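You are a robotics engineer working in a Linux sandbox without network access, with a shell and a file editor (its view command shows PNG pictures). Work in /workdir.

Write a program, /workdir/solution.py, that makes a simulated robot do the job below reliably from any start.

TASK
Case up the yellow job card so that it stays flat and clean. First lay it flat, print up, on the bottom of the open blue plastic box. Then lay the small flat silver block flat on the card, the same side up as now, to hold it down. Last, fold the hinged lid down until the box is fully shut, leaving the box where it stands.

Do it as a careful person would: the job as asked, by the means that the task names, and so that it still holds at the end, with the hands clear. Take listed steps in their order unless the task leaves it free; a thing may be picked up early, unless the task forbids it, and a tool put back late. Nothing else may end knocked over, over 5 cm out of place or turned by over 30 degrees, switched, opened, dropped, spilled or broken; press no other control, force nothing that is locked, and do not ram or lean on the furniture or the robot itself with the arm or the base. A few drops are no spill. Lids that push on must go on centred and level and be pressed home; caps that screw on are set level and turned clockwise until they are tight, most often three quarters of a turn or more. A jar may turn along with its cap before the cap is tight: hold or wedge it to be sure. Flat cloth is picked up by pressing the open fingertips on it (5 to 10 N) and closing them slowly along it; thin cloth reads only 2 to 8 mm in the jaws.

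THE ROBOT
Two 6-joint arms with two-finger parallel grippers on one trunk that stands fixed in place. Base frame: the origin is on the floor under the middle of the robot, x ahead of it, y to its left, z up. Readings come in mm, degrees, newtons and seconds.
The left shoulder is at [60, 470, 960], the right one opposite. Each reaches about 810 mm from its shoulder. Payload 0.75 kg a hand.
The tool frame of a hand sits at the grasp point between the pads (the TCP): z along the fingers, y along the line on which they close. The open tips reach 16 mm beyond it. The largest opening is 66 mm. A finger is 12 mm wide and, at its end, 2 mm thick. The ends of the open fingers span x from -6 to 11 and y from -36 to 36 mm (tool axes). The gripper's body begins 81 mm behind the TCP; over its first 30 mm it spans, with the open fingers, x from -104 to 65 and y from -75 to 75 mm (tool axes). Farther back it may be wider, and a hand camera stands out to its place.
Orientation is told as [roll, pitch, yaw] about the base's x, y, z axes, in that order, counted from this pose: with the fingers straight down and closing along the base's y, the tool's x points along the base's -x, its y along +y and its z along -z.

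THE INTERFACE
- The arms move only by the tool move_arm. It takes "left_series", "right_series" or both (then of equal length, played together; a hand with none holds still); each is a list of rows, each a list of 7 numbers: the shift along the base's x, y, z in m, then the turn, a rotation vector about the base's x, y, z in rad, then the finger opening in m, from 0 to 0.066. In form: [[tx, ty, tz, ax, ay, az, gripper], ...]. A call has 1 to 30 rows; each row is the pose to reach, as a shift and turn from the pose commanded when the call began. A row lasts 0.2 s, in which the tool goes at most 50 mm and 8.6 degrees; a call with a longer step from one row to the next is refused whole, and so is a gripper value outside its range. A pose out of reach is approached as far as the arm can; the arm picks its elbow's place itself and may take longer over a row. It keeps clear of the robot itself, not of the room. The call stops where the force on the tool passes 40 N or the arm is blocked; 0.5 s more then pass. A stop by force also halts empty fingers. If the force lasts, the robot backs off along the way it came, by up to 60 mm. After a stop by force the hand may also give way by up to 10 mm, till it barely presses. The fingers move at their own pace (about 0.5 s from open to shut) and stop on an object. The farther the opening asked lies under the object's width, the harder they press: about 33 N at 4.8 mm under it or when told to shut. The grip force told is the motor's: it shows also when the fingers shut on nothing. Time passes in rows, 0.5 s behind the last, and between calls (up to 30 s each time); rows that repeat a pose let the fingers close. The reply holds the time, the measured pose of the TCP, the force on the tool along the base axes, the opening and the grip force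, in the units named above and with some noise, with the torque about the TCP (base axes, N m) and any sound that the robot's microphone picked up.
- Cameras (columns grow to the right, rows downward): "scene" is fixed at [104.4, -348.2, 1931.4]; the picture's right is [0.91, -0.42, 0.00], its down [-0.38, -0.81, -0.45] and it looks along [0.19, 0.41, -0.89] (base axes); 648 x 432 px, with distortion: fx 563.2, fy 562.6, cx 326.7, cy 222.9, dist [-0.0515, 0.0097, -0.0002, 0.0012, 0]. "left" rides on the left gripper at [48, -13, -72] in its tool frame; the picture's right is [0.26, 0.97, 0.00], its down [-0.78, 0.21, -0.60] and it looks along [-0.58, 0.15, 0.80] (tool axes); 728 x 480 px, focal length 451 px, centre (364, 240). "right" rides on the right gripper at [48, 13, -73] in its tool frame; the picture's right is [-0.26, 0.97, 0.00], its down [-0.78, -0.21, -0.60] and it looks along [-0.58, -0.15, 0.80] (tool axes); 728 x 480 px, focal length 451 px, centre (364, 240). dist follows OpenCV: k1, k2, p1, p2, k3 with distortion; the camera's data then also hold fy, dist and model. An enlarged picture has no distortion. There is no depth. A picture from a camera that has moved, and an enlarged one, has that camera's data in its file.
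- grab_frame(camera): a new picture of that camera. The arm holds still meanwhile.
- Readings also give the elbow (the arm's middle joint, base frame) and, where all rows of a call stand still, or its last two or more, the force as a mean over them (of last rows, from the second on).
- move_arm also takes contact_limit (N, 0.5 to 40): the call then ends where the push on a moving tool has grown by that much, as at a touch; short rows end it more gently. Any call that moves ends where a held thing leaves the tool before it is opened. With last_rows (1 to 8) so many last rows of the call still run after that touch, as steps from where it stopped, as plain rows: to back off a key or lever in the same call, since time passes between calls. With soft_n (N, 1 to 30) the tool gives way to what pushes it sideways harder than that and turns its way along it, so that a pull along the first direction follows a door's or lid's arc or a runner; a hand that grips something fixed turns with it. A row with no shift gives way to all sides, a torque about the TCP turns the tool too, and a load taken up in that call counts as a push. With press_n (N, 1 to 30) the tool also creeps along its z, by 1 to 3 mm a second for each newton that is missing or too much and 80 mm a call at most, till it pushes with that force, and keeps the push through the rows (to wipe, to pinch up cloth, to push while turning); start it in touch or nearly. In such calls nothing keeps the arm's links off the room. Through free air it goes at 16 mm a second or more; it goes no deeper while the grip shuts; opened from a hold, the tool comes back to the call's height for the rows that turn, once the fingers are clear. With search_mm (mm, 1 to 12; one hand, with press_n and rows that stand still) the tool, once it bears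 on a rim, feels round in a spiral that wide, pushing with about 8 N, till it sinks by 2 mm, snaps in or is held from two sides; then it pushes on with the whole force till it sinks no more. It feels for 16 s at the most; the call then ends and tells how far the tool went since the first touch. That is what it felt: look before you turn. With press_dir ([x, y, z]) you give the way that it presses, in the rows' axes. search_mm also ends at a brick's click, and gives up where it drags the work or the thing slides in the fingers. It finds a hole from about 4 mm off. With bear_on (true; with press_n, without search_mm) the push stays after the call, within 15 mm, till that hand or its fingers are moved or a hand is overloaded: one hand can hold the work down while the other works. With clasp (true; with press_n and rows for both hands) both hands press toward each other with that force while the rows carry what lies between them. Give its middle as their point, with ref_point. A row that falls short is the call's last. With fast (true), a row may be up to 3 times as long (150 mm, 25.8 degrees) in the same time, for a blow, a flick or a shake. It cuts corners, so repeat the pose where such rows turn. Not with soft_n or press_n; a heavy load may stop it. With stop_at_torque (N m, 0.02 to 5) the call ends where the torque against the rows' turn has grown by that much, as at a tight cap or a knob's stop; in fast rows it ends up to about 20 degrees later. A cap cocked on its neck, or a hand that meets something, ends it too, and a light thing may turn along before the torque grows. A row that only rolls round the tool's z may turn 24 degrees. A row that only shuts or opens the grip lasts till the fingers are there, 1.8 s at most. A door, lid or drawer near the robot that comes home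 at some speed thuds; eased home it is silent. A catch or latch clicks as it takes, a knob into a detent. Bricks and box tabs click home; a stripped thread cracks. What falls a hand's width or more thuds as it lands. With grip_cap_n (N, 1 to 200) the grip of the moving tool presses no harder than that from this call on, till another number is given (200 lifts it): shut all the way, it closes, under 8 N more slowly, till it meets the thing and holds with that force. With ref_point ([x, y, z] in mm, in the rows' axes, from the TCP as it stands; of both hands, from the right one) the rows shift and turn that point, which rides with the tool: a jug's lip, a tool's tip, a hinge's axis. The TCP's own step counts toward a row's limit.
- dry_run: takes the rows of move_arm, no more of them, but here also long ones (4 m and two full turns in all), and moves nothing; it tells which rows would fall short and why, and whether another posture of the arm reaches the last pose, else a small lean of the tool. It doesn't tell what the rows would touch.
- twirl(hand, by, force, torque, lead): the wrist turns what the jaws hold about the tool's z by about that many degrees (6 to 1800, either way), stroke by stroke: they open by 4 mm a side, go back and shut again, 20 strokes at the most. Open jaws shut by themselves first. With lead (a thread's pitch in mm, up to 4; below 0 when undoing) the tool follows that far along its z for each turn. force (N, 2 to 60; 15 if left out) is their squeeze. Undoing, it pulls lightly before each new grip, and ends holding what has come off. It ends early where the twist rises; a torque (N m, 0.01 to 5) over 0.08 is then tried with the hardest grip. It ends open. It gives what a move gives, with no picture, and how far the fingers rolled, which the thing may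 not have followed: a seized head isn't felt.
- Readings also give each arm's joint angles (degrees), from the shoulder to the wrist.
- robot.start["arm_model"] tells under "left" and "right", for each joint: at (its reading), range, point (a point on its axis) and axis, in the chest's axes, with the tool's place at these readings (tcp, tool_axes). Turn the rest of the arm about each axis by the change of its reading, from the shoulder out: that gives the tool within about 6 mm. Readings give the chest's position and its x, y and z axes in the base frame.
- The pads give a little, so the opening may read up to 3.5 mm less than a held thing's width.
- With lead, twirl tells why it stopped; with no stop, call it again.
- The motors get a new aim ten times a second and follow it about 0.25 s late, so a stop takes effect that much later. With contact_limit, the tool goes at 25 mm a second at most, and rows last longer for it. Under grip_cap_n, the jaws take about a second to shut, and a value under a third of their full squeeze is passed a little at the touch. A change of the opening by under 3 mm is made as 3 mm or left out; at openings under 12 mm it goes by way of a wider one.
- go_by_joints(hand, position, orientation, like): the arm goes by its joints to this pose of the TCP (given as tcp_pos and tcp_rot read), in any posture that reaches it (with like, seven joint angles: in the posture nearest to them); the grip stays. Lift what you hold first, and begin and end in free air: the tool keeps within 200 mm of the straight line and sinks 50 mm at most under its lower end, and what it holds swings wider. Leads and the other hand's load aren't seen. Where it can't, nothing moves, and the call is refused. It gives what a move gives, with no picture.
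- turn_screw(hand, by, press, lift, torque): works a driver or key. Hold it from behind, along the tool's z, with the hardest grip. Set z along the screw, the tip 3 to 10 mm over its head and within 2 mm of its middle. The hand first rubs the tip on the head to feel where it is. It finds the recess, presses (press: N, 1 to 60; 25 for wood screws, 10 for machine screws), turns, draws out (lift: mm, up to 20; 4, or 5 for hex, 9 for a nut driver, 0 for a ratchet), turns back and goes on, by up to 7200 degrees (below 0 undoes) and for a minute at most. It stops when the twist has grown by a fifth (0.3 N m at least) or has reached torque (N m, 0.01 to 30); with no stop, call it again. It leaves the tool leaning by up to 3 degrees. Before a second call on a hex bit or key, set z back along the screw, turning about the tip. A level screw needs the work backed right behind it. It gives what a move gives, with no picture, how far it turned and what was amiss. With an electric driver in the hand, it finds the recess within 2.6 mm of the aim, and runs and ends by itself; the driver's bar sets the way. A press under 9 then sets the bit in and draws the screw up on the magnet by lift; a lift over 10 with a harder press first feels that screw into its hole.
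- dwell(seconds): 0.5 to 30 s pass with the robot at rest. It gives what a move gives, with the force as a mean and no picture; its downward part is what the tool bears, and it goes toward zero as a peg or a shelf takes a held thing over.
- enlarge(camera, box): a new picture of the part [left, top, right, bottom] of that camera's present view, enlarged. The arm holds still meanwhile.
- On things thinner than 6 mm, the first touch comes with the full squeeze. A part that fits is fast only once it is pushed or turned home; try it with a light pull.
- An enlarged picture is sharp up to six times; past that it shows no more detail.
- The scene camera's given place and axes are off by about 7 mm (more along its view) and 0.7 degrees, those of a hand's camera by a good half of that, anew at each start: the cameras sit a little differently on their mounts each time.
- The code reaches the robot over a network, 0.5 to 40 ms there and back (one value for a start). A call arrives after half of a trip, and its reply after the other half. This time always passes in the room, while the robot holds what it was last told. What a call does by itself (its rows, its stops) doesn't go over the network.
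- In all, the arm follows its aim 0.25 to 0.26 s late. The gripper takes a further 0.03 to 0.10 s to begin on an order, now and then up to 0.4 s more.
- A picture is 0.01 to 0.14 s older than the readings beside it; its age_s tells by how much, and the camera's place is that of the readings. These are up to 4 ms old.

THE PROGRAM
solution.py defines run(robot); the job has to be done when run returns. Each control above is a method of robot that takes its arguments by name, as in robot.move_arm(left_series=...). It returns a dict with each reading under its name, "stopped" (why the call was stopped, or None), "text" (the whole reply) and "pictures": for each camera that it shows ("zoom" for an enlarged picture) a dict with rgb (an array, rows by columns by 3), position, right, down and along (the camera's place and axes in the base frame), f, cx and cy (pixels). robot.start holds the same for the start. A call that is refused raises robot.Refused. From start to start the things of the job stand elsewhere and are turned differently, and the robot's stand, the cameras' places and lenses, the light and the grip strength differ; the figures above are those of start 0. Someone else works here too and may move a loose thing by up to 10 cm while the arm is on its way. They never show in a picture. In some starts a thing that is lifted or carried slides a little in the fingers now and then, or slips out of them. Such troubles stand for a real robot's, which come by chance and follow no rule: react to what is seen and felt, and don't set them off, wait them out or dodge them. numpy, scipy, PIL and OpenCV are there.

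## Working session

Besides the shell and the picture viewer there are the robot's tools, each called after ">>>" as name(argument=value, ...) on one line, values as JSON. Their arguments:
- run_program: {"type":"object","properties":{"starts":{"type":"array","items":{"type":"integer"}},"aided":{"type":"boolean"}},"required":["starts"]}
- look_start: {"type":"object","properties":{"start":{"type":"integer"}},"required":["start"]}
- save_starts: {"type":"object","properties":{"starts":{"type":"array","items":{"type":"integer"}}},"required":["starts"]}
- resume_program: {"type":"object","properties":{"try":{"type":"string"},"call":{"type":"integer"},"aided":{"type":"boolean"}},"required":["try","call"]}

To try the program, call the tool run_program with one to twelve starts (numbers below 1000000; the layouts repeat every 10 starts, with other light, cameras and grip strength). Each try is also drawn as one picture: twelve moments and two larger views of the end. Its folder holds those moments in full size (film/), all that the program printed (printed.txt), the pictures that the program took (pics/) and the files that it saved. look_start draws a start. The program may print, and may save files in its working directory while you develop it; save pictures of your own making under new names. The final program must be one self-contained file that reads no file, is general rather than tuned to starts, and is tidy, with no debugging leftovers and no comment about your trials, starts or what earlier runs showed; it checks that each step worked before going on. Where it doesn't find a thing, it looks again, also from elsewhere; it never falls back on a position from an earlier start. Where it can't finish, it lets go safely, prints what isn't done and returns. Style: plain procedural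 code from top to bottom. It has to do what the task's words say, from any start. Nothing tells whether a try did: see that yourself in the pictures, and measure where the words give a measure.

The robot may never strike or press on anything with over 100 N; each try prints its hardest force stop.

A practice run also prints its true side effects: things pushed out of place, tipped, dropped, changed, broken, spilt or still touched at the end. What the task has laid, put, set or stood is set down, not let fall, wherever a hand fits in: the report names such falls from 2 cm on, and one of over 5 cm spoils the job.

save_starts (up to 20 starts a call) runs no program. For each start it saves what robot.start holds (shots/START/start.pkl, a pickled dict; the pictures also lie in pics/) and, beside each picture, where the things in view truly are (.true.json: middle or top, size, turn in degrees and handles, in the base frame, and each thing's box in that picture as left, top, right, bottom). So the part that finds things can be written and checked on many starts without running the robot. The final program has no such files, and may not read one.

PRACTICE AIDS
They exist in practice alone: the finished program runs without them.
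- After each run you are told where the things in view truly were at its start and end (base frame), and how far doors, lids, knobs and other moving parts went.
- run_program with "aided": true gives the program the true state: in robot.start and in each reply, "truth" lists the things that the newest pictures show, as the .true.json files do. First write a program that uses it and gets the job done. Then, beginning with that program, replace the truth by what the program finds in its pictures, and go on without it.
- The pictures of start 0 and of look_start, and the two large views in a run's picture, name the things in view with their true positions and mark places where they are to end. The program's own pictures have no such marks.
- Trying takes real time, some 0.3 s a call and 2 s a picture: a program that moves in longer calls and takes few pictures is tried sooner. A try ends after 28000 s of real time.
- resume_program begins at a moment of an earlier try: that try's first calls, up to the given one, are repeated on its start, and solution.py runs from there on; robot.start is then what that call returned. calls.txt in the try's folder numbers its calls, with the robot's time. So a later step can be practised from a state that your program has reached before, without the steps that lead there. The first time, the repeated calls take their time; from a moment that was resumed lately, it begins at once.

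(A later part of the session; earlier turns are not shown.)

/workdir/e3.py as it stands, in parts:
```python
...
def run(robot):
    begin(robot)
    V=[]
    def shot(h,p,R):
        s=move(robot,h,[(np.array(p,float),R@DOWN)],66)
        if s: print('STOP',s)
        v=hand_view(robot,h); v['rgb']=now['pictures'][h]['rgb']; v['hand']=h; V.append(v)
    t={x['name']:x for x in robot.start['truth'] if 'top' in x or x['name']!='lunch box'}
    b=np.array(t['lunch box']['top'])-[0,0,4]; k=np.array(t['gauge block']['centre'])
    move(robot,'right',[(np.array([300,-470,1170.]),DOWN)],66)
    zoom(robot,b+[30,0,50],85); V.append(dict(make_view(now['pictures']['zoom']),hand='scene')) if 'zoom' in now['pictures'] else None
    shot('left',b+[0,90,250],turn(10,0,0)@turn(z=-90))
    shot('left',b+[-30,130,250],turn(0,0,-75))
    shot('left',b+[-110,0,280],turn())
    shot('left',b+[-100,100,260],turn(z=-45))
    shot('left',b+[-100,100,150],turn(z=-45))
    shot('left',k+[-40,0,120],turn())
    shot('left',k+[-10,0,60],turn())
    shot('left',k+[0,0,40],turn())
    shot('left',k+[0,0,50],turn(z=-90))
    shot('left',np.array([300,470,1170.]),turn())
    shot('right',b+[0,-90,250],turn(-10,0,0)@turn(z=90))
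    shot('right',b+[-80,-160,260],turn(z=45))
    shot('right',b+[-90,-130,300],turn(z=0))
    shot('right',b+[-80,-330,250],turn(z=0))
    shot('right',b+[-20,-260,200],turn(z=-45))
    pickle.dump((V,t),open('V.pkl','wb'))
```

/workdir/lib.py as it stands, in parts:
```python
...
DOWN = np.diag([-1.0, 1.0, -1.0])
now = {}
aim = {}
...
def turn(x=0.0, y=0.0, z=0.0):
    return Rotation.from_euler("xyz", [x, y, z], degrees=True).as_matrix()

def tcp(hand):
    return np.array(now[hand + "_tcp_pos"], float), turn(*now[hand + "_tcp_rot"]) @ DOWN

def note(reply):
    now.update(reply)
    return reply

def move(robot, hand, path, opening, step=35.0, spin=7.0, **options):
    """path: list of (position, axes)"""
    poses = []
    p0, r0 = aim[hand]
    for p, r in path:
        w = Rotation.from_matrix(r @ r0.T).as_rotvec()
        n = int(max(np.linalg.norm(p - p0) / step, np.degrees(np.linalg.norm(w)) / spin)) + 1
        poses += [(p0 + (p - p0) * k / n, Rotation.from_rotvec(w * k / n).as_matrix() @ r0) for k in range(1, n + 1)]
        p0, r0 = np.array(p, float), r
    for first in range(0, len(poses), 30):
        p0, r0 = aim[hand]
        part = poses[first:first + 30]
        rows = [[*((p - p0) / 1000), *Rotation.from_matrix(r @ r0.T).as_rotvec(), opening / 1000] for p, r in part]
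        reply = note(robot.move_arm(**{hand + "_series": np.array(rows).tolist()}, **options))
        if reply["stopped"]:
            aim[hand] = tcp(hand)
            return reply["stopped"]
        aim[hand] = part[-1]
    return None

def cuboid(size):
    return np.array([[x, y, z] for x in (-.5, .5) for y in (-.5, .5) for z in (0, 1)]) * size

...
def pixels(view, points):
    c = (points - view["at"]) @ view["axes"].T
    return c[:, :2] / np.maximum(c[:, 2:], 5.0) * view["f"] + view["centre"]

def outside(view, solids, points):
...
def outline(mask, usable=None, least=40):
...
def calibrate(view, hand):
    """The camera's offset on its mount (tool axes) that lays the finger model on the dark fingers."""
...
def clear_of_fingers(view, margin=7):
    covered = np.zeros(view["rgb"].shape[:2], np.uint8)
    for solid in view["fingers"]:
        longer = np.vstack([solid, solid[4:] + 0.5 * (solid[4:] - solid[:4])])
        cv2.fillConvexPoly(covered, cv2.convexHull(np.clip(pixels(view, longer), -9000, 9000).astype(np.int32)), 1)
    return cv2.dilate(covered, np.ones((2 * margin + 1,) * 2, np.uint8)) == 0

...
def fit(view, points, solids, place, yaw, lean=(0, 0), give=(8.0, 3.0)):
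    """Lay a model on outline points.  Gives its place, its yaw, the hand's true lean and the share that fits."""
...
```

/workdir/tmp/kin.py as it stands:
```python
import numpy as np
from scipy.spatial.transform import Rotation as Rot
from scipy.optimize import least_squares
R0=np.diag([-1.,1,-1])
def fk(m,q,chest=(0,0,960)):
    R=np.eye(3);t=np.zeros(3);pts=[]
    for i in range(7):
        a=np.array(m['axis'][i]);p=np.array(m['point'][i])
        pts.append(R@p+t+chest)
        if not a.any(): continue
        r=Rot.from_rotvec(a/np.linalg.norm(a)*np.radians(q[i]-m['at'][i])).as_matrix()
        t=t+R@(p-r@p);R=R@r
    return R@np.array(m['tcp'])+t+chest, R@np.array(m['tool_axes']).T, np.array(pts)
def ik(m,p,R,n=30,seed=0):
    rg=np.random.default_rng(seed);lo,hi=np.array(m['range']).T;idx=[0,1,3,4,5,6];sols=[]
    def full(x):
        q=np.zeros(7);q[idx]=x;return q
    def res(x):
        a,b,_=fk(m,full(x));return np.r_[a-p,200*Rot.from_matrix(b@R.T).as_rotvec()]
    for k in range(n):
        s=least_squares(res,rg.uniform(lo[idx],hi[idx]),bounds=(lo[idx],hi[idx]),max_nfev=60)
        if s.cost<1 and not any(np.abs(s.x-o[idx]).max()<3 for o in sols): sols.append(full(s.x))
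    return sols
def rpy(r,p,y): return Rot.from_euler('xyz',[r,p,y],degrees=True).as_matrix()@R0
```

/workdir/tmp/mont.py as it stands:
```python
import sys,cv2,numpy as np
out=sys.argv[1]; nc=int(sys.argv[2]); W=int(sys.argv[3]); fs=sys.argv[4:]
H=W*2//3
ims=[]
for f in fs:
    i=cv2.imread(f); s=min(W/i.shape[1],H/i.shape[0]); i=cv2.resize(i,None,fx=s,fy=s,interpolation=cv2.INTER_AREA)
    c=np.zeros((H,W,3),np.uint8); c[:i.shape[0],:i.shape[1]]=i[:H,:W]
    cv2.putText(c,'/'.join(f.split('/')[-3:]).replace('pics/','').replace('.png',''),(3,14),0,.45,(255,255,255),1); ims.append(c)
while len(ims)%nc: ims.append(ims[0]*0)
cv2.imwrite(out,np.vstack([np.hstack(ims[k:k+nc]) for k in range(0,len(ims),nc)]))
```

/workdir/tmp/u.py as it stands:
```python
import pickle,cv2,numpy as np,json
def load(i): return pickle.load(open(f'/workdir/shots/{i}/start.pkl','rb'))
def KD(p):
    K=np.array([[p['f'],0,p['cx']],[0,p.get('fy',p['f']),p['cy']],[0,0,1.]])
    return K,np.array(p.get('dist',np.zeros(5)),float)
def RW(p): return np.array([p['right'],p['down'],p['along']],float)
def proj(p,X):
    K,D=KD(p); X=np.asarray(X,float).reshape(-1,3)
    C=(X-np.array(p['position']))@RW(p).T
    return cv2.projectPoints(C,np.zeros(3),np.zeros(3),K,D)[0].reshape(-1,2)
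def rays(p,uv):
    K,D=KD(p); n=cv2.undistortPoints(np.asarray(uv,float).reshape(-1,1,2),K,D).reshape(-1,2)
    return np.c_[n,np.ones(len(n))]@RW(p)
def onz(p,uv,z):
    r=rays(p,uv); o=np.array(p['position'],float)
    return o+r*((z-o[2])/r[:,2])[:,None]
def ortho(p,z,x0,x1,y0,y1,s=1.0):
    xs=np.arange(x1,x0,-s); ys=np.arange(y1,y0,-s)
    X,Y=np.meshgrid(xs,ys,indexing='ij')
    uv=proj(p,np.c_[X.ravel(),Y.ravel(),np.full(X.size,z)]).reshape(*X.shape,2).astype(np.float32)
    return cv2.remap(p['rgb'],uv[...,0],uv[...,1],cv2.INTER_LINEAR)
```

```bash
cd /workdir
python3 - <<'EOF'
s=open('lib.py').read()
a=s.index('def move('); b=s.index('def cuboid')
s=s[:a]+'''def spin(vector):
    return Rotation.from_rotvec(vector).as_matrix()

def between(r0, r1):
    return Rotation.from_matrix(r1 @ r0.T).as_rotvec()

def stretch(hand, p, r):
    """From the shoulder to the wrist."""
    return p - HAND_LENGTH * r[:, 2] - shoulder[hand]

def move(robot, hand, path, opening, step=35.0, swing=7.0, **options):
    """path: list of (position, axes)"""
    poses = []
    p0, r0 = aim[hand]
    for p, r in path:
        w = between(r0, r)
        n = int(max(np.linalg.norm(p - p0) / step, np.degrees(np.linalg.norm(w)) / swing)) + 1
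        for share in np.arange(1, n + 1) / n:
            q, axes = p0 + (p - p0) * share, spin(w * share) @ r0
            arm = stretch(hand, q, axes)
            poses.append((q - arm * max(0.0, 1 - REACH / np.linalg.norm(arm)), axes))
        p0, r0 = np.array(p, float), r
    for first in range(0, len(poses), 30):
        p0, r0 = aim[hand]
        part = poses[first:first + 30]
        rows = [[*((p - p0) / 1000), *between(r0, r), opening / 1000] for p, r in part]
        reply = note(robot.move_arm(**{hand + "_series": np.array(rows).tolist()}, **options))
        extra = [l for l in reply['text'].split('\\n') if not l.startswith(('left_','right_','chest','time','left joints','right joints'))]
        if extra: print('   REPLY', extra)
        if reply["stopped"] or "short" in reply["text"]:
            aim[hand] = tcp(hand)
            return reply["stopped"] or "fell short"
        aim[hand] = part[-1]
    return None

def viewpoint(hand, target, heading, slope, distance, roll=0.0):
    """The tool pose from which the hand's camera sees the target between the fingers."""
    side = 1 if hand == "left" else -1
    ray = np.array([-0.54, 0.14 * side, 0.83])
    sight = turn(y=slope, z=heading)[:, 0]
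    level = turn(y=slope - 90 + np.degrees(np.arctan2(0.54, 0.83))) @ turn(x=-side * np.degrees(np.arcsin(0.14))) @ DOWN
    r = turn(z=heading) @ level
    r = Rotation.align_vectors([sight], [r @ ray])[0].as_matrix() @ r
    r = spin(sight * np.radians(roll)) @ r
    return target - distance * sight - r @ [48, -13 * side, -72], r

'''+s[b:]
s=s.replace("now = {}","HAND_LENGTH, REACH = 200.0, 594.0\nshoulder = {'left': np.array([60., 470, 960]), 'right': np.array([60., -470, 960])}\nnow = {}")
open('lib.py','w').write(s)
EOF
cat >> tmp/kin.py <<'EOF'
def track(m,q0,poses):
    idx=[0,1,3,4,5,6]; x=np.array(q0,float)[idx]; out=[]
    for p,R in poses:
        def res(x):
            q=np.zeros(7);q[idx]=x;a,b,_=fk(m,q);return np.r_[a-p,200*Rot.from_matrix(b@R.T).as_rotvec()]
        s=least_squares(res,x,max_nfev=30); x=s.x; out.append(np.r_[x,np.sqrt(2*s.cost)])
    return np.array(out)
def line(a,b,n=10):
    w=Rot.from_matrix(b[1]@a[1].T).as_rotvec()
    return [(a[0]+(b[0]-a[0])*k/n,Rot.from_rotvec(w*k/n).as_matrix()@a[1]) for k in range(1,n+1)]
EOF
python3 - <<'EOF'
import sys; sys.path.insert(0,'tmp')
from u import load; from kin import track,line
from lib import *
np.set_printoptions(precision=0,suppress=True,linewidth=200)
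m=load(5)['arm_model']['left']; home=(np.array(m['tcp'])+[0,0,960],np.array(m['tool_axes']).T)
for b in ([460,20,915],[410,-30,915],[410,70,915]):
  for hd,sl,d,roll in [(-50,55,290,0),(-50,62,320,90),(-50,62,320,-90),(-70,65,320,90),(-70,65,320,-90),(-90,65,320,90),(-90,65,320,-90),(-80,65,320,-140),(-80,65,320,140)]:
    P=viewpoint('left',np.array(b,float),hd,sl,d,roll); t=track(m,m['at'],line(home,P))
    print(b,(hd,sl,d,roll),P[0],round(np.linalg.norm(stretch('left',*P))),t[-1],'min|j5|',np.abs(t[:,4]).min().round(), 'z',(P[1][:,2]*100))
EOF
```

```text
[460, 20, 915] (-50, 55, 290, 0) [ 386.  109. 1081.] 577 [ 44.  28.  47.  10. 104.  -4.   0.] min|j5| 99.0 z [-10. -13. -99.]
[460, 20, 915] (-50, 62, 320, 90) [ 390.  102. 1121.] 556 [ 62.  20.  58. -35.  92. -73.   0.] min|j5| 92.0 z [ 57.  15. -81.]
[460, 20, 915] (-50, 62, 320, -90) [ 390.  105. 1120.] 500 [32.  9. 80. 45. 71. 58.  0.] min|j5| 71.0 z [ -7. -75. -66.]
[460, 20, 915] (-70, 65, 320, 90) [ 426.  111. 1126.] 547 [ 55.  16.  62. -28.  80. -96.   0.] min|j5| 80.0 z [ 57.  -1. -82.]
[460, 20, 915] (-70, 65, 320, -90) [ 427.  113. 1125.] 575 [28. 29. 48. 48. 99. 52.  0.] min|j5| 99.0 z [-33. -65. -69.]
[460, 20, 915] (-90, 65, 320, 90) [ 459.  118. 1126.] 539 [  47.   14.   65.  -15.   69. -122.    0.] min|j5| 69.0 z [ 53. -21. -82.]
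[460, 20, 915] (-90, 65, 320, -90) [ 461.  119. 1125.] 643 [ 26.  50.  11.  55. 119.  50.  28.] min|j5| 110.0 z [-53. -49. -69.]
[460, 20, 915] (-80, 65, 320, -140) [ 443.  118. 1125.] 516 [25. 16. 74. 56. 74. 75.  0.] min|j5| 74.0 z [ -8. -84. -54.]
[460, 20, 915] (-80, 65, 320, 140) [ 442.  117. 1126.] 465 [ 42.   1.  91.   1.  37. 190.   0.] min|j5| 37.0 z [ 57. -54. -62.]
[410, -30, 915] (-50, 55, 290, 0) [ 336.   59. 1081.] 581 [ 52.  29.  44.   9. 104.   4.   0.] min|j5| 98.0 z [-10. -13. -99.]
[410, -30, 915] (-50, 62, 320, 90) [ 340.   52. 1121.] 576 [ 70.  27.  47. -37. 100. -69.   0.] min|j5| 100.0 z [ 57.  15. -81.]
[410, -30, 915] (-50, 62, 320, -90) [ 340.   55. 1120.] 492 [42.  7. 83. 42. 63. 65.  0.] min|j5| 63.0 z [ -7. -75. -66.]
[410, -30, 915] (-70, 65, 320, 90) [ 376.   61. 1126.] 561 [ 64.  21.  56. -31.  86. -90.   0.] min|j5| 86.0 z [ 57.  -1. -82.]
[410, -30, 915] (-70, 65, 320, -90) [ 377.   63. 1125.] 562 [36. 24. 55. 46. 91. 55.  0.] min|j5| 91.0 z [-33. -65. -69.]
[410, -30, 915] (-90, 65, 320, 90) [ 409.   68. 1126.] 546 [  56.   16.   63.  -20.   72. -113.    0.] min|j5| 72.0 z [ 53. -21. -82.]
[410, -30, 915] (-90, 65, 320, -90) [ 411.   69. 1125.] 626 [ 33.  50.  11.  54. 116.  55.  15.] min|j5| 110.0 z [-53. -49. -69.]
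[410, -30, 915] (-80, 65, 320, -140) [ 393.   68. 1125.] 500 [34. 12. 80. 55. 65. 79.  0.] min|j5| 65.0 z [ -8. -84. -54.]
[410, -30, 915] (-80, 65, 320, 140) [ 392.   67. 1126.] 468 [ 54.   2.  90. -13.  38. 209.   0.] min|j5| 38.0 z [ 57. -54. -62.]
[410, 70, 915] (-50, 55, 290, 0) [ 336.  159. 1081.] 520 [44. 10. 73.  9. 95. -6.  0.] min|j5| 95.0 z [-10. -13. -99.]
[410, 70, 915] (-50, 62, 320, 90) [ 340.  152. 1121.] 502 [ 65.   5.  79. -36.  88. -67.   0.] min|j5| 88.0 z [ 57.  15. -81.]
[410, 70, 915] (-50, 62, 320, -90) [ 340.  155. 1120.] 446 [29. -4. 96. 47. 71. 53.  0.] min|j5| 71.0 z [ -7. -75. -66.]
[410, 70, 915] (-70, 65, 320, 90) [ 376.  161. 1126.] 493 [ 57.   2.  82. -29.  76. -92.   0.] min|j5| 76.0 z [ 57.  -1. -82.]
[410, 70, 915] (-70, 65, 320, -90) [ 377.  163. 1125.] 520 [25. 13. 73. 47. 95. 43.  0.] min|j5| 95.0 z [-33. -65. -69.]
[410, 70, 915] (-90, 65, 320, 90) [ 409.  168. 1126.] 485 [  47.   -0.   85.  -16.   64. -121.    0.] min|j5| 64.0 z [ 53. -21. -82.]
[410, 70, 915] (-90, 65, 320, -90) [ 411.  169. 1125.] 585 [ 24.  33.  42.  49. 118.  37.   0.] min|j5| 111.0 z [-53. -49. -69.]
[410, 70, 915] (-80, 65, 320, -140) [ 393.  168. 1125.] 462 [21.  3. 92. 58. 74. 68.  0.] min|j5| 74.0 z [ -8. -84. -54.]
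[410, 70, 915] (-80, 65, 320, 140) [ 392.  167. 1126.] 412 [ 42. -12. 105.   2.  35. 189.   0.] min|j5| 35.0 z [ 57. -54. -62.]
```

```bash
cd /workdir; python3 - <<'EOF'
s=open('e3.py').read()
a=s.index("    shot('left',b+[0,90"); b=s.index("    pickle.dump")
s=s[:a]+'''    def vp(h,*a):
        p,r=viewpoint(h,*a); shot(h,p,r@DOWN)
    c=b+[20,0,25]
    vp('left',c,-80,65,320,-130)
    vp('left',c,-80,50,400,-130)
    vp('left',c,-40,55,380,-90)
    vp('left',c,-10,45,340,0)
    shot('left',k+[-50,0,130],turn(y=-20))
    shot('left',k+[-20,0,60],turn(y=-20))
    shot('left',k+[-10,0,40],turn(y=-20))
    shot('left',np.array([300,470,1170.]),turn())
    print(robot.move_arm(left_series=[[.04*i,0,0,0,0,0,.066] for i in range(1,9)])['text'])
    vp('right',c,80,65,320,130)
    vp('right',c,80,50,400,130)
    vp('right',c,40,55,380,90)
    vp('right',c,10,45,340,0)
    card=np.array(t['job card']['centre'])
    vp('right',card,0,65,260,0)
    vp('right',card+[0,-130,0],0,65,330,0)
    vp('right',card+[0,-130,0],0,70,330,60)
'''+s[b:]
open('e3.py','w').write(s)
EOF
cat lib.py exp.py e3.py > solution.py
```

```text
(no output)
```

>>> run_program(starts=[5,3], aided=true)

```text
start 5: the program ran to its end; ended at 32 s after 34 calls; force stops 0; side effects: none; picture: runs/008_start5/film.png
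truly, at the start (base frame, mm): job card middle [440.0, -220.0, 901.0], turned -90.0 degrees; lunch box top [460.0, 20.0, 904.0], turned -90.0 degrees; gauge block middle [420.0, 230.0, 904.0], turned 0.0 degrees; lunch box lid middle [572.0, 20.0, 1010.0], turned to 105.0 degrees (shut 0.0, open 105.0); parts carton middle [460.0, 520.0, 935.0], turned -88.0 degrees; parts carton middle [460.0, 780.0, 935.0], turned -90.0 degrees
truly, at the end (base frame, mm): job card middle [440.0, -220.0, 901.0], turned -90.0 degrees; lunch box top [460.0, 20.0, 904.0], turned -90.0 degrees; gauge block middle [420.0, 230.0, 904.0], turned 0.0 degrees; lunch box lid middle [572.0, 20.0, 1010.0], turned to 105.0 degrees (shut 0.0, open 105.0); parts carton middle [460.0, 520.0, 935.0], turned -88.0 degrees; rubber stamp middle [620.0, 200.0, 939.0], turned -90.0 degrees; parts carton middle [460.0, 780.0, 935.0], turned -90.0 degrees; shipping box middle [820.0, 500.0, 935.0], turned -90.0 degrees; lunch box middle [460.0, 20.0, 921.0], turned -90.0 degrees
truly, parts that move: lunch box lid turns from 0 (shut) to 105 (open) degrees: 105 at the start, 105 to 105 on the way, 105 at the end; stamps drawer slides from 0 (shut) to 368 (open) mm: 0 at the start, 0 to 0 on the way, 0 at the end; job clock mode dial turns from 0 (shut) to 70 (open) degrees: -0 at the start, -0 to -0 on the way, -0 at the end
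time: 17.5
left_tcp_pos: [501.9, 468.7, 1168.5]
left_tcp_rot: [-0.1, -0.1, 0.1]
left_wrist_force: [-21.7, 0.1, -16.5]
left_torque: [-0.08, -0.41, -0.08]
left_grip_width: 65.9
left_finger_force: 0.1
left_joint angles: [0.1, 29.2, 0.0, 25.1, 0.1, 125.7, 0.2]
left_elbow: [258.1, 470.0, 1193.0]
left hand out of reach, approached as far as the arm can: row 6 (row 6: joint 5 at its end (1 is at the shoulder); short by 38.0 mm and 0.0 degrees)
right_tcp_pos: [299.2, -469.8, 1170.0]
right_tcp_rot: [0.1, 0.0, -0.2]
right_wrist_force: [-9.5, 0.8, -12.2]
right_torque: [-0.08, -0.44, -0.03]
right_grip_width: 65.9
right_finger_force: 0.0
right_joint angles: [-0.1, -18.9, 0.0, 88.1, 0.1, 110.9, 0.1]
right_elbow: [19.0, -470.0, 1262.9]
left joints allow a turn about the tool's z of: [170.0, -170.0]
chest position: [-0.1, -0.1, 959.9]
chest axes: [[1.0, 0.0, 0.0], [0.0, 1.0, 0.0], [0.0, 0.0, 1.0]]

start 3: the program ran to its end; ended at 33 s after 34 calls; force stops 0; side effects: none; picture: runs/008_start3/film.png
truly, at the start (base frame, mm): job card middle [390.0, -270.0, 901.0], turned -90.0 degrees; lunch box top [410.0, -30.0, 904.0], turned -90.0 degrees; gauge block middle [370.0, 180.0, 904.0], turned 0.0 degrees; lunch box lid middle [522.0, -30.0, 1010.0], turned to 105.0 degrees (shut 0.0, open 105.0); parts carton middle [410.0, 470.0, 935.0], turned -88.0 degrees; lunch box middle [410.0, -30.0, 921.0], turned -90.0 degrees; parts carton middle [410.0, 730.0, 935.0], turned -90.0 degrees
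truly, at the end (base frame, mm): job card middle [390.0, -270.0, 901.0], turned -90.0 degrees; lunch box top [410.0, -30.0, 904.0], turned -90.0 degrees; gauge block middle [370.0, 180.0, 904.0], turned 0.0 degrees; lunch box lid middle [522.0, -30.0, 1010.0], turned to 105.0 degrees (shut 0.0, open 105.0); parts carton middle [410.0, 470.0, 935.0], turned -88.0 degrees; parts carton middle [410.0, 730.0, 935.0], turned -90.0 degrees; shipping box middle [770.0, 450.0, 935.0], turned -90.0 degrees; rubber stamp middle [570.0, 150.0, 939.0], turned -90.0 degrees; lunch box middle [410.0, -30.0, 921.0], turned -90.0 degrees
truly, parts that move: lunch box lid turns from 0 (shut) to 105 (open) degrees: 105 at the start, 105 to 105 on the way, 105 at the end; stamps drawer slides from 0 (shut) to 368 (open) mm: 0 at the start, 0 to 0 on the way, 0 at the end; job clock punch button slides from 0 (shut) to 5 (open) mm: -0 at the start, -0 to -0 on the way, -0 at the end; job clock mode dial turns from 0 (shut) to 70 (open) degrees: -0 at the start, -0 to -0 on the way, -0 at the end
time: 19.4
left_tcp_pos: [506.0, 471.7, 1166.7]
left_tcp_rot: [-0.1, -0.6, -0.1]
left_wrist_force: [-17.2, -0.3, -11.5]
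left_torque: [0.1, -0.24, 0.07]
left_grip_width: 66.1
left_finger_force: 0.0
left_joint angles: [-0.3, 30.0, 0.0, 23.9, 0.1, 125.5, -0.3]
left_elbow: [262.0, 471.1, 1190.0]
left hand out of reach, approached as far as the arm can: row 6 (row 6: joint 5 at its end (1 is at the shoulder); short by 31.0 mm and 0.0 degrees)
right_tcp_pos: [303.3, -472.6, 1175.5]
right_tcp_rot: [1.0, 0.6, 0.1]
right_wrist_force: [9.8, -0.9, 10.0]
right_torque: [-0.06, 0.35, -0.07]
right_grip_width: 66.1
right_finger_force: 0.1
right_joint angles: [-1.4, -17.4, 0.0, 85.7, 1.0, 112.4, -1.2]
right_elbow: [27.1, -469.1, 1263.9]
left joints allow a turn about the tool's z of: [170.0, -170.0]
chest position: [-0.0, -0.1, 959.8]
chest axes: [[1.0, 0.0, 0.0], [0.0, 1.0, 0.0], [0.0, 0.0, 1.0]]
```

```bash
cd /workdir; grep -v "^right_\|^chest" runs/008_start3/printed.txt | cut -c1-200; python3 tmp/mont.py tmp/a.png 4 325 $(ls runs/008_start3/pics/*{left,right,zoom}.png | sort | tail -16)
```

```text
time: 19.4
left_tcp_pos: [506.0, 471.7, 1166.7]
left_tcp_rot: [-0.1, -0.6, -0.1]
left_wrist_force: [-17.2, -0.3, -11.5]
left_torque: [0.1, -0.24, 0.07]
left_grip_width: 66.1
left_finger_force: 0.0
left_joint angles: [-0.3, 30.0, 0.0, 23.9, 0.1, 125.5, -0.3]
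left_elbow: [262.0, 471.1, 1190.0]
left hand out of reach, approached as far as the arm can: row 6 (row 6: joint 5 at its end (1 is at the shoulder); short by 31.0 mm and 0.0 degrees)
left joints allow a turn about the tool's z of: [170.0, -170.0]
```

View /workdir/tmp/a.png

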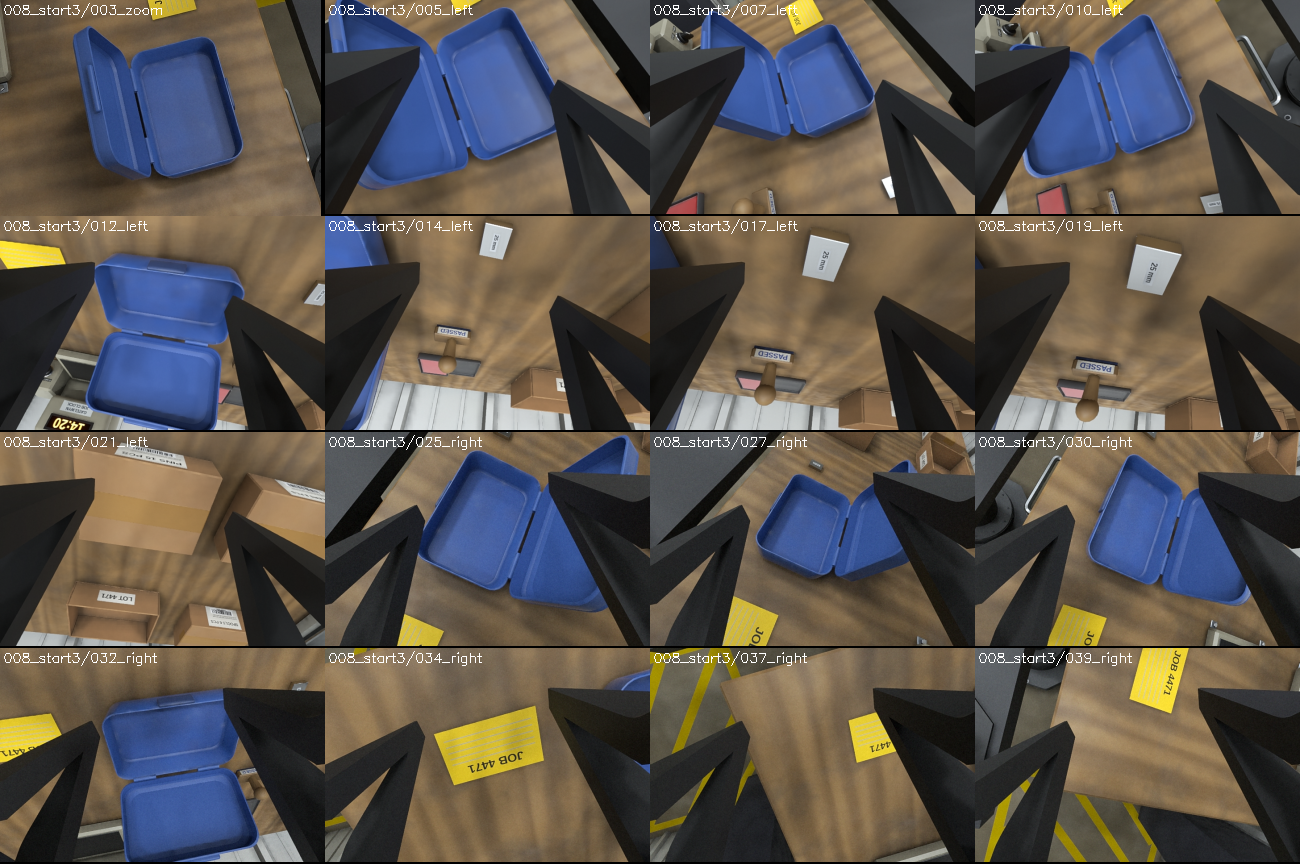

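```bash
cd /workdir
cat > tmp/boxfit.py <<'EOF'
import sys,pickle,json; sys.path.insert(0,'.')
from lib import *
np.set_printoptions(precision=1,suppress=True,linewidth=200)
def ring(a,b,r,z):
    t=np.radians([0,22.5,45,67.5,90])
    return np.array([[sx*(a-r+r*np.cos(k)),sy*(b-r+r*np.sin(k)),z] for sx in(1,-1) for sy in(1,-1) for k in t])
def model(m):
    r,i0,i1,z1,h,j0,j1,h1,g,A,B,H=m
    body=np.vstack([ring(A-i0,B-i0,r-i0*.5,0),ring(A-i1,B-i1,r,z1),ring(A,B,r,H)])
    lid=np.vstack([ring(A+g,B+g,r,44),ring(A-j1,B-j1,r,44+h1),ring(A-j0,B-j0,r-j0*.5,44+h)])
    lid=(lid-[71,0,44])@turn(y=105).T+[71,0,44]
    return [body,lid]
def blue(rgb): return (rgb[...,2]>1.25*rgb[...,0]+6)&(rgb[...,2]>1.12*rgb[...,1])
D=[]
for run in ('008_start5','008_start3','007_start2'):
    V,t=pickle.load(open(f'runs/{run}/V.pkl','rb')); b=np.array(t['lunch box']['top'])-[0,0,4]; sh={}
    for j in ((0,1,2,3,4,9,10,11,12) if '008' in run else (0,)):
        v=V[j]; h=v['hand']
        if h=='scene': v.update(tcp=v['at'],fingers=[])
        else:
            v['rgb']=cv2.GaussianBlur(v['rgb'].astype(np.float32),(0,0),1.0)
            if h not in sh:
                w=V[5 if h=='left' else 13]; w['rgb']=cv2.GaussianBlur(w['rgb'].astype(np.float32),(0,0),1.0); sh[h]=calibrate(w,h)[0]
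            v['at']=v['at']+v['tool']@sh[h]
        pts=outline(blue(v['rgb']),clear_of_fingers(v),150)[::6]
        D.append([v,pts,b,np.r_[b,0,0,0]])
M=np.array([22,8,1,8,30,8,1,22,0.,68,104,43]);N=12
def posed(M,x,v): return [v['tcp']+(s@turn(z=x[3]).T+x[:3]-v['tcp'])@turn(x[4],x[5]) for s in model(M)]
def res(M,x,v,pts): return outside(v,posed(M,x,v),pts)+.5
for d in D:
    k=fit(d[0],d[1],model(M),d[2],0); d[3]=np.r_[k['place'],k['yaw'],k['lean']]
def allres(x): return np.concatenate([res(x[:N],x[N+6*j:N+6+6*j],d[0],d[1]) for j,d in enumerate(D)]+[(x[:N]-M)*.05,(x[N+2::6]-900)*.1])
x0=np.r_[M,np.concatenate([d[3] for d in D])]
def jac(x):
    J=np.zeros((len(allres(x)),len(x))); r0=allres(x)
    for i in range(N):
        y=x.copy();y[i]+=.05;J[:,i]=(allres(y)-r0)/.05
    for i in range(6):
        y=x.copy();y[N+i::6]+=.01;dr=(allres(y)-r0)/.01;o=0
        for j,d in enumerate(D): J[o:o+len(d[1]),N+6*j+i]=dr[o:o+len(d[1])];o+=len(d[1])
        for j in range(len(D)): J[o+N+j,N+6*j+i]=dr[o+N+j]
    return J
x=least_squares(allres,x0,jac,loss='cauchy',f_scale=1,max_nfev=60).x
M=x[:N]; print(M); ims=[]
for j,d in enumerate(D):
    y=x[N+6*j:N+6+6*j]; v=d[0]; print(v['hand'],y[:3]-d[2],y[3:],np.median(np.abs(res(M,y,v,d[1]))).round(2))
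    im=v['rgb'].astype(np.uint8).copy()
    for s in posed(M,y,v): cv2.polylines(im,[cv2.convexHull(pixels(v,s).astype(np.int32))],True,(0,255,0),1)
    for u in d[1]: cv2.circle(im,(int(u[0]),int(u[1])),1,(255,0,0),-1)
    ims.append(cv2.resize(im,(560,370),interpolation=cv2.INTER_AREA))
cv2.imwrite('tmp/a.png',np.vstack([np.hstack([ims[0],ims[1]]),np.hstack([ims[4],ims[6]])])[:,:,::-1])
EOF
time python3 tmp/boxfit.py
```

```text
[ 24.4   9.1   6.6   5.4  26.2   8.3   3.8  24.   -0.1  69.3 104.8  41.4]
scene [ 3.4 -2.1  6.1] [-1.2 -0.2 -0.9] 0.31
left [-0.3 -3.2  1.3] [-0.6  0.1  0.3] 0.48
left [-3.8  1.3  3. ] [-0.7  0.5  1. ] 0.39
left [-3.3 -4.5  2.6] [-0.6 -0.9  0.7] 0.37
left [-4.7 -6.9 -3.7] [-0.3 -1.5  1.3] 0.43
right [ 2.6 -1.4  6.1] [ 0.2 -0.3 -2.1] 0.34
right [ 3.  -5.1  7.6] [ 0.4 -1.2 -1.9] 0.68
right [ 1.6 -3.4  1.9] [-0.1 -0.1 -2.1] 0.31
right [ 1.7 -7.8 -0.7] [-0.9  0.8 -1.5] 0.37
scene [11.4 -3.6 10.2] [ 0.5 -0.3 -1. ] 0.33
left [4.5 3.7 5.8] [ 0.1  1.  -3.1] 0.39
left [2.5 4.6 6.2] [-0.2  1.8 -2.3] 0.47
left [3.6 3.8 3.4] [ 0.3  0.4 -3.3] 0.32
left [ 2.5  7.8 -0.7] [ 1.7 -0.9 -2.2] 0.33
right [ 5.6  4.1 -0.7] [-2.5  0.4  1.1] 0.41
right [10.8  2.5 -2.7] [-2.7  1.1  0.1] 0.25
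right [ 3.7 -0.8  4.2] [-2.2 -0.2  1.5] 0.34
right [-5.2  8.8  1.3] [-0.2 -2.2  2.1] 0.39
scene [-3.4 -9.9  5.7] [-0.3 -0.5  0. ] 0.33
real	0m6.683s
user	0m10.098s
sys	0m0.266s
```

View /workdir/tmp/a.png

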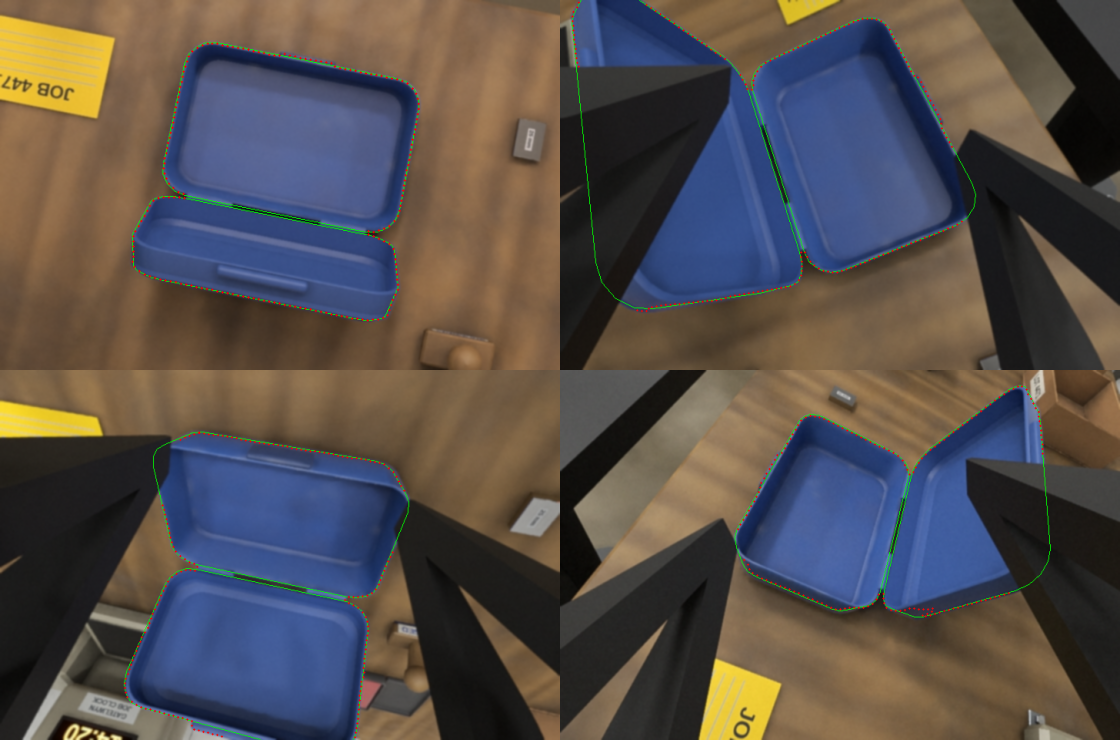

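```bash
cd /workdir; cat >> lib.py <<'EOF'

def ring(a, b, radius, z):
    angles = np.radians([0, 22.5, 45, 67.5, 90])
    corner = np.c_[a - radius + radius * np.cos(angles), b - radius + radius * np.sin(angles), np.full(5, z)]
    return np.vstack([corner * [sx, sy, 1] for sx in (1, -1) for sy in (1, -1)])

HINGE = np.array([71.0, 0.0, 45.0])
TRAY = np.vstack([ring(60, 96, 20, 0), ring(63, 98.5, 24, 6), ring(69.2, 104.8, 24.4, 43)])
LID = np.vstack([ring(69.2, 104.8, 24.4, 45), ring(65.5, 101, 24, 69), ring(61, 96.5, 20, 71.5)])
FLOOR = 4.0

def swung(points, angle):
    return (points - HINGE) @ turn(y=angle).T + HINGE

def blue(rgb):
    return (rgb[..., 2] > 1.25 * rgb[..., 0] + 6) & (rgb[..., 2] > 1.12 * rgb[..., 1])
EOF
cat > tmp/clear.py <<'EOF'
import sys; sys.path.insert(0,'.'); sys.path.insert(0,'tmp')
from lib import *
from scipy.spatial import cKDTree
np.set_printoptions(precision=0,suppress=True,linewidth=200)
def dense(a,b,r,z):
    t=np.radians(np.linspace(0,90,14)); c=np.c_[a-r+r*np.cos(t),b-r+r*np.sin(t)]
    c=np.vstack([c,np.c_[np.full(30,a),np.linspace(0,b-r,30)],np.c_[np.linspace(0,a-r,20),np.full(20,b)]])
    return np.vstack([np.c_[c*[sx,sy],np.full(len(c),z)] for sx in(1,-1) for sy in(1,-1)])
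wall=np.vstack([dense(np.interp(z,[6,43],[63,69.2])-t,np.interp(z,[6,43],[98.5,104.8])-t,24,z) for z in np.arange(6,44,3.7) for t in(0,2.5)])
lid0=np.vstack([dense(np.interp(z,[45,71],[69.2,65]),np.interp(z,[45,71],[104.8,101]),24,z) for z in np.arange(45,72,4.3)]+[np.array([[x,y,71.] for x in np.arange(-60,61,4) for y in np.arange(-96,97,4)])]+[np.array([[-73,y,z] for y in np.arange(-40,41,4) for z in (45,51.)])])
W=cKDTree(wall)
def boxp(x0,x1,y0,y1,z0,z1): return np.array(np.meshgrid(*[np.linspace(a,b,int(abs(b-a)/5)+2) for a,b in((x0,x1),(y0,y1),(z0,z1))])).reshape(3,-1).T
def finger(w,s):
    P=[]
    for z in np.arange(16,-82,-2.):
        f=lambda v:np.interp(-z,[-16,30,45,62,81],v)
        P.append(boxp(f([-1.4,-17,-21,-22,-12]),f([8.1,17,23,29,12]),s*(w/2+f([0,3.8,5,6,6])),s*(w/2+f([1.4,23,27,27,24])),z,z))
    return np.vstack(P)
fixed={'rail':boxp(-20,22,-75,75,-81,-111),'bracket':boxp(-50,-105,-27,27,-100,-145),'body':boxp(-40,35,-35,35,-111,-200)}
def clear(p,R,w,ang=105,side=-1):
    L=cKDTree(swung(lid0,ang)); out=[]
    for n,P in {'f-':finger(w,-1),'f+':finger(w,1),**fixed,'cam':boxp(38,66,-13*side-12,-13*side+12,-68,-95)}.items():
        Q=P@R.T+p; out.append(f"{n} {W.query(Q)[0].min():.0f}/{L.query(Q)[0].min():.0f}/{Q[:,2].min():.0f}")
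    return '  '.join(out)
if __name__=='__main__':
  from u import load; from kin import track,line
  m=load(5)['arm_model']['right']
  for gyaw,th,R2 in ((-12,27,turn(y=-14)@turn(x=24)@turn(z=-8)@DOWN),(-12,28,turn(y=-18)@turn(x=24)@DOWN)):
    G=turn(z=gyaw)@turn(90)@DOWN; u0,vf=-2,78
    R1=turn(-th)@G; poses=[]
    p=np.array([u0,vf,4])+turn(-th)@[-12,-121,.7]; print('hold',p,clear(p,R1,1.5)); poses.append((p,R1))
    for s,al,d,w in ((0,th-5.5,22,24),(.25,18,21,30),(.5,14,20,40),(.75,10,18,50),(1,6.5,14,56),(1,2,3,56),(1,2,-5,56)):
        R=spin(between(R1,R2)*s)@R1
        C=np.array([u0-12,vf-127*np.cos(np.radians(al)),4+127*np.sin(np.radians(al))])
        p=C-R@[3,-w/2-.08*d,16-d] if d>0 else p+[0,-8,0]
        print(s,al,p,clear(p,R,w)); poses.append((p,R))
    for b in ([460,20,900],[410,-30,900],[410,70,900]):
        t=track(m,[42,32,0,86,82,43,-15],[(p+b,R) for p,R in poses]); print(t[0],t[3],t[-1],round(np.linalg.norm(stretch('right',poses[-1][0]+b,poses[-1][1]))))
EOF
python3 tmp/clear.py
```

```text
hold [-14. -29.  60.] f- 18/75/50  f+ 43/80/52  rail 16/88/27  bracket 53/33/85  body 48/88/74  cam 44/143/84
0 21.5 [-10. -29.  60.] f- 9/70/41  f+ 54/79/63  rail 15/84/27  bracket 54/30/85  body 47/85/75  cam 44/139/85
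0.25 18 [-10. -29.  54.] f- 10/71/31  f+ 51/77/56  rail 21/86/38  bracket 61/26/97  body 53/85/86  cam 46/140/87
0.5 14 [-10. -27.  47.] f- 10/72/20  f+ 49/76/49  rail 24/87/49  bracket 66/24/106  body 58/85/96  cam 46/140/86
0.75 10 [-10. -25.  40.] f- 10/72/11  f+ 46/75/40  rail 26/88/59  bracket 71/23/114  body 62/85/104  cam 44/140/84
1 6.5 [-10. -23.  33.] f- 13/73/5  f+ 42/74/29  rail 31/90/69  bracket 77/24/119  body 67/86/110  cam 42/140/82
1 2 [-13. -29.  32.] f- 7/76/4  f+ 40/76/29  rail 33/92/68  bracket 76/26/119  body 67/89/110  cam 42/142/81
1 2 [-13. -37.  32.] f- 2/76/4  f+ 40/76/29  rail 36/93/68  bracket 76/27/119  body 68/90/110  cam 42/142/81
[ 40.  27.  93.  88.  33. -22.   0.] [43. 29. 82. 38. 34. 24.  0.] [47. 33. 70.  9. 50. 48.  0.] 527
[ 39.  16. 112.  98.  34. -35.   0.] [ 43.  17. 102.  47.  28.  14.   0.] [48. 20. 92. 10. 41. 47.  0.] 460
[ 49.  27.  94.  93.  25. -22.   0.] [52. 29. 81. 30. 30. 37.  0.] [55. 35. 67.  4. 51. 58.  0.] 535
hold [-14. -29.  61.] f- 21/75/51  f+ 45/81/54  rail 17/88/30  bracket 55/33/88  body 49/88/78  cam 46/143/87
0 22.5 [-10. -28.  62.] f- 12/70/42  f+ 55/79/65  rail 16/84/31  bracket 56/29/89  body 49/85/79  cam 47/140/88
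0.25 18 [-11. -29.  54.] f- 9/70/30  f+ 49/78/55  rail 21/85/39  bracket 62/28/100  body 53/86/86  cam 44/140/84
0.5 14 [-12. -27.  47.] f- 8/71/20  f+ 45/79/48  rail 24/86/49  bracket 69/28/110  body 57/86/94  cam 42/142/81
0.75 10 [-13. -24.  40.] f- 8/71/10  f+ 39/81/38  rail 26/87/58  bracket 75/29/118  body 59/89/100  cam 39/144/77
1 6.5 [-15. -22.  32.] f- 10/73/5  f+ 31/84/27  rail 30/90/67  bracket 82/40/124  body 63/94/104  cam 36/146/71
1 2 [-18. -28.  32.] f- 4/76/4  f+ 28/87/26  rail 32/94/66  bracket 81/40/123  body 63/97/104  cam 36/149/71
1 2 [-18. -36.  32.] f- 1/77/4  f+ 28/87/26  rail 35/95/66  bracket 80/39/123  body 65/97/104  cam 36/149/71
[ 40.  27.  93.  85.  32. -19.   0.] [44. 28. 83. 37. 32. 20.  0.] [49. 31. 75.  5. 45. 43.  0.] 515
[ 39.  16. 111.  96.  33. -32.   0.] [ 44.  16. 103.  46.  27.  10.   0.] [49. 18. 96.  5. 37. 42.  0.] 448
[ 49.  27.  93.  89.  24. -18.   0.] [52. 29. 82. 28. 28. 34.  0.] [57. 33. 71. -1. 46. 54.  0.] 525
```

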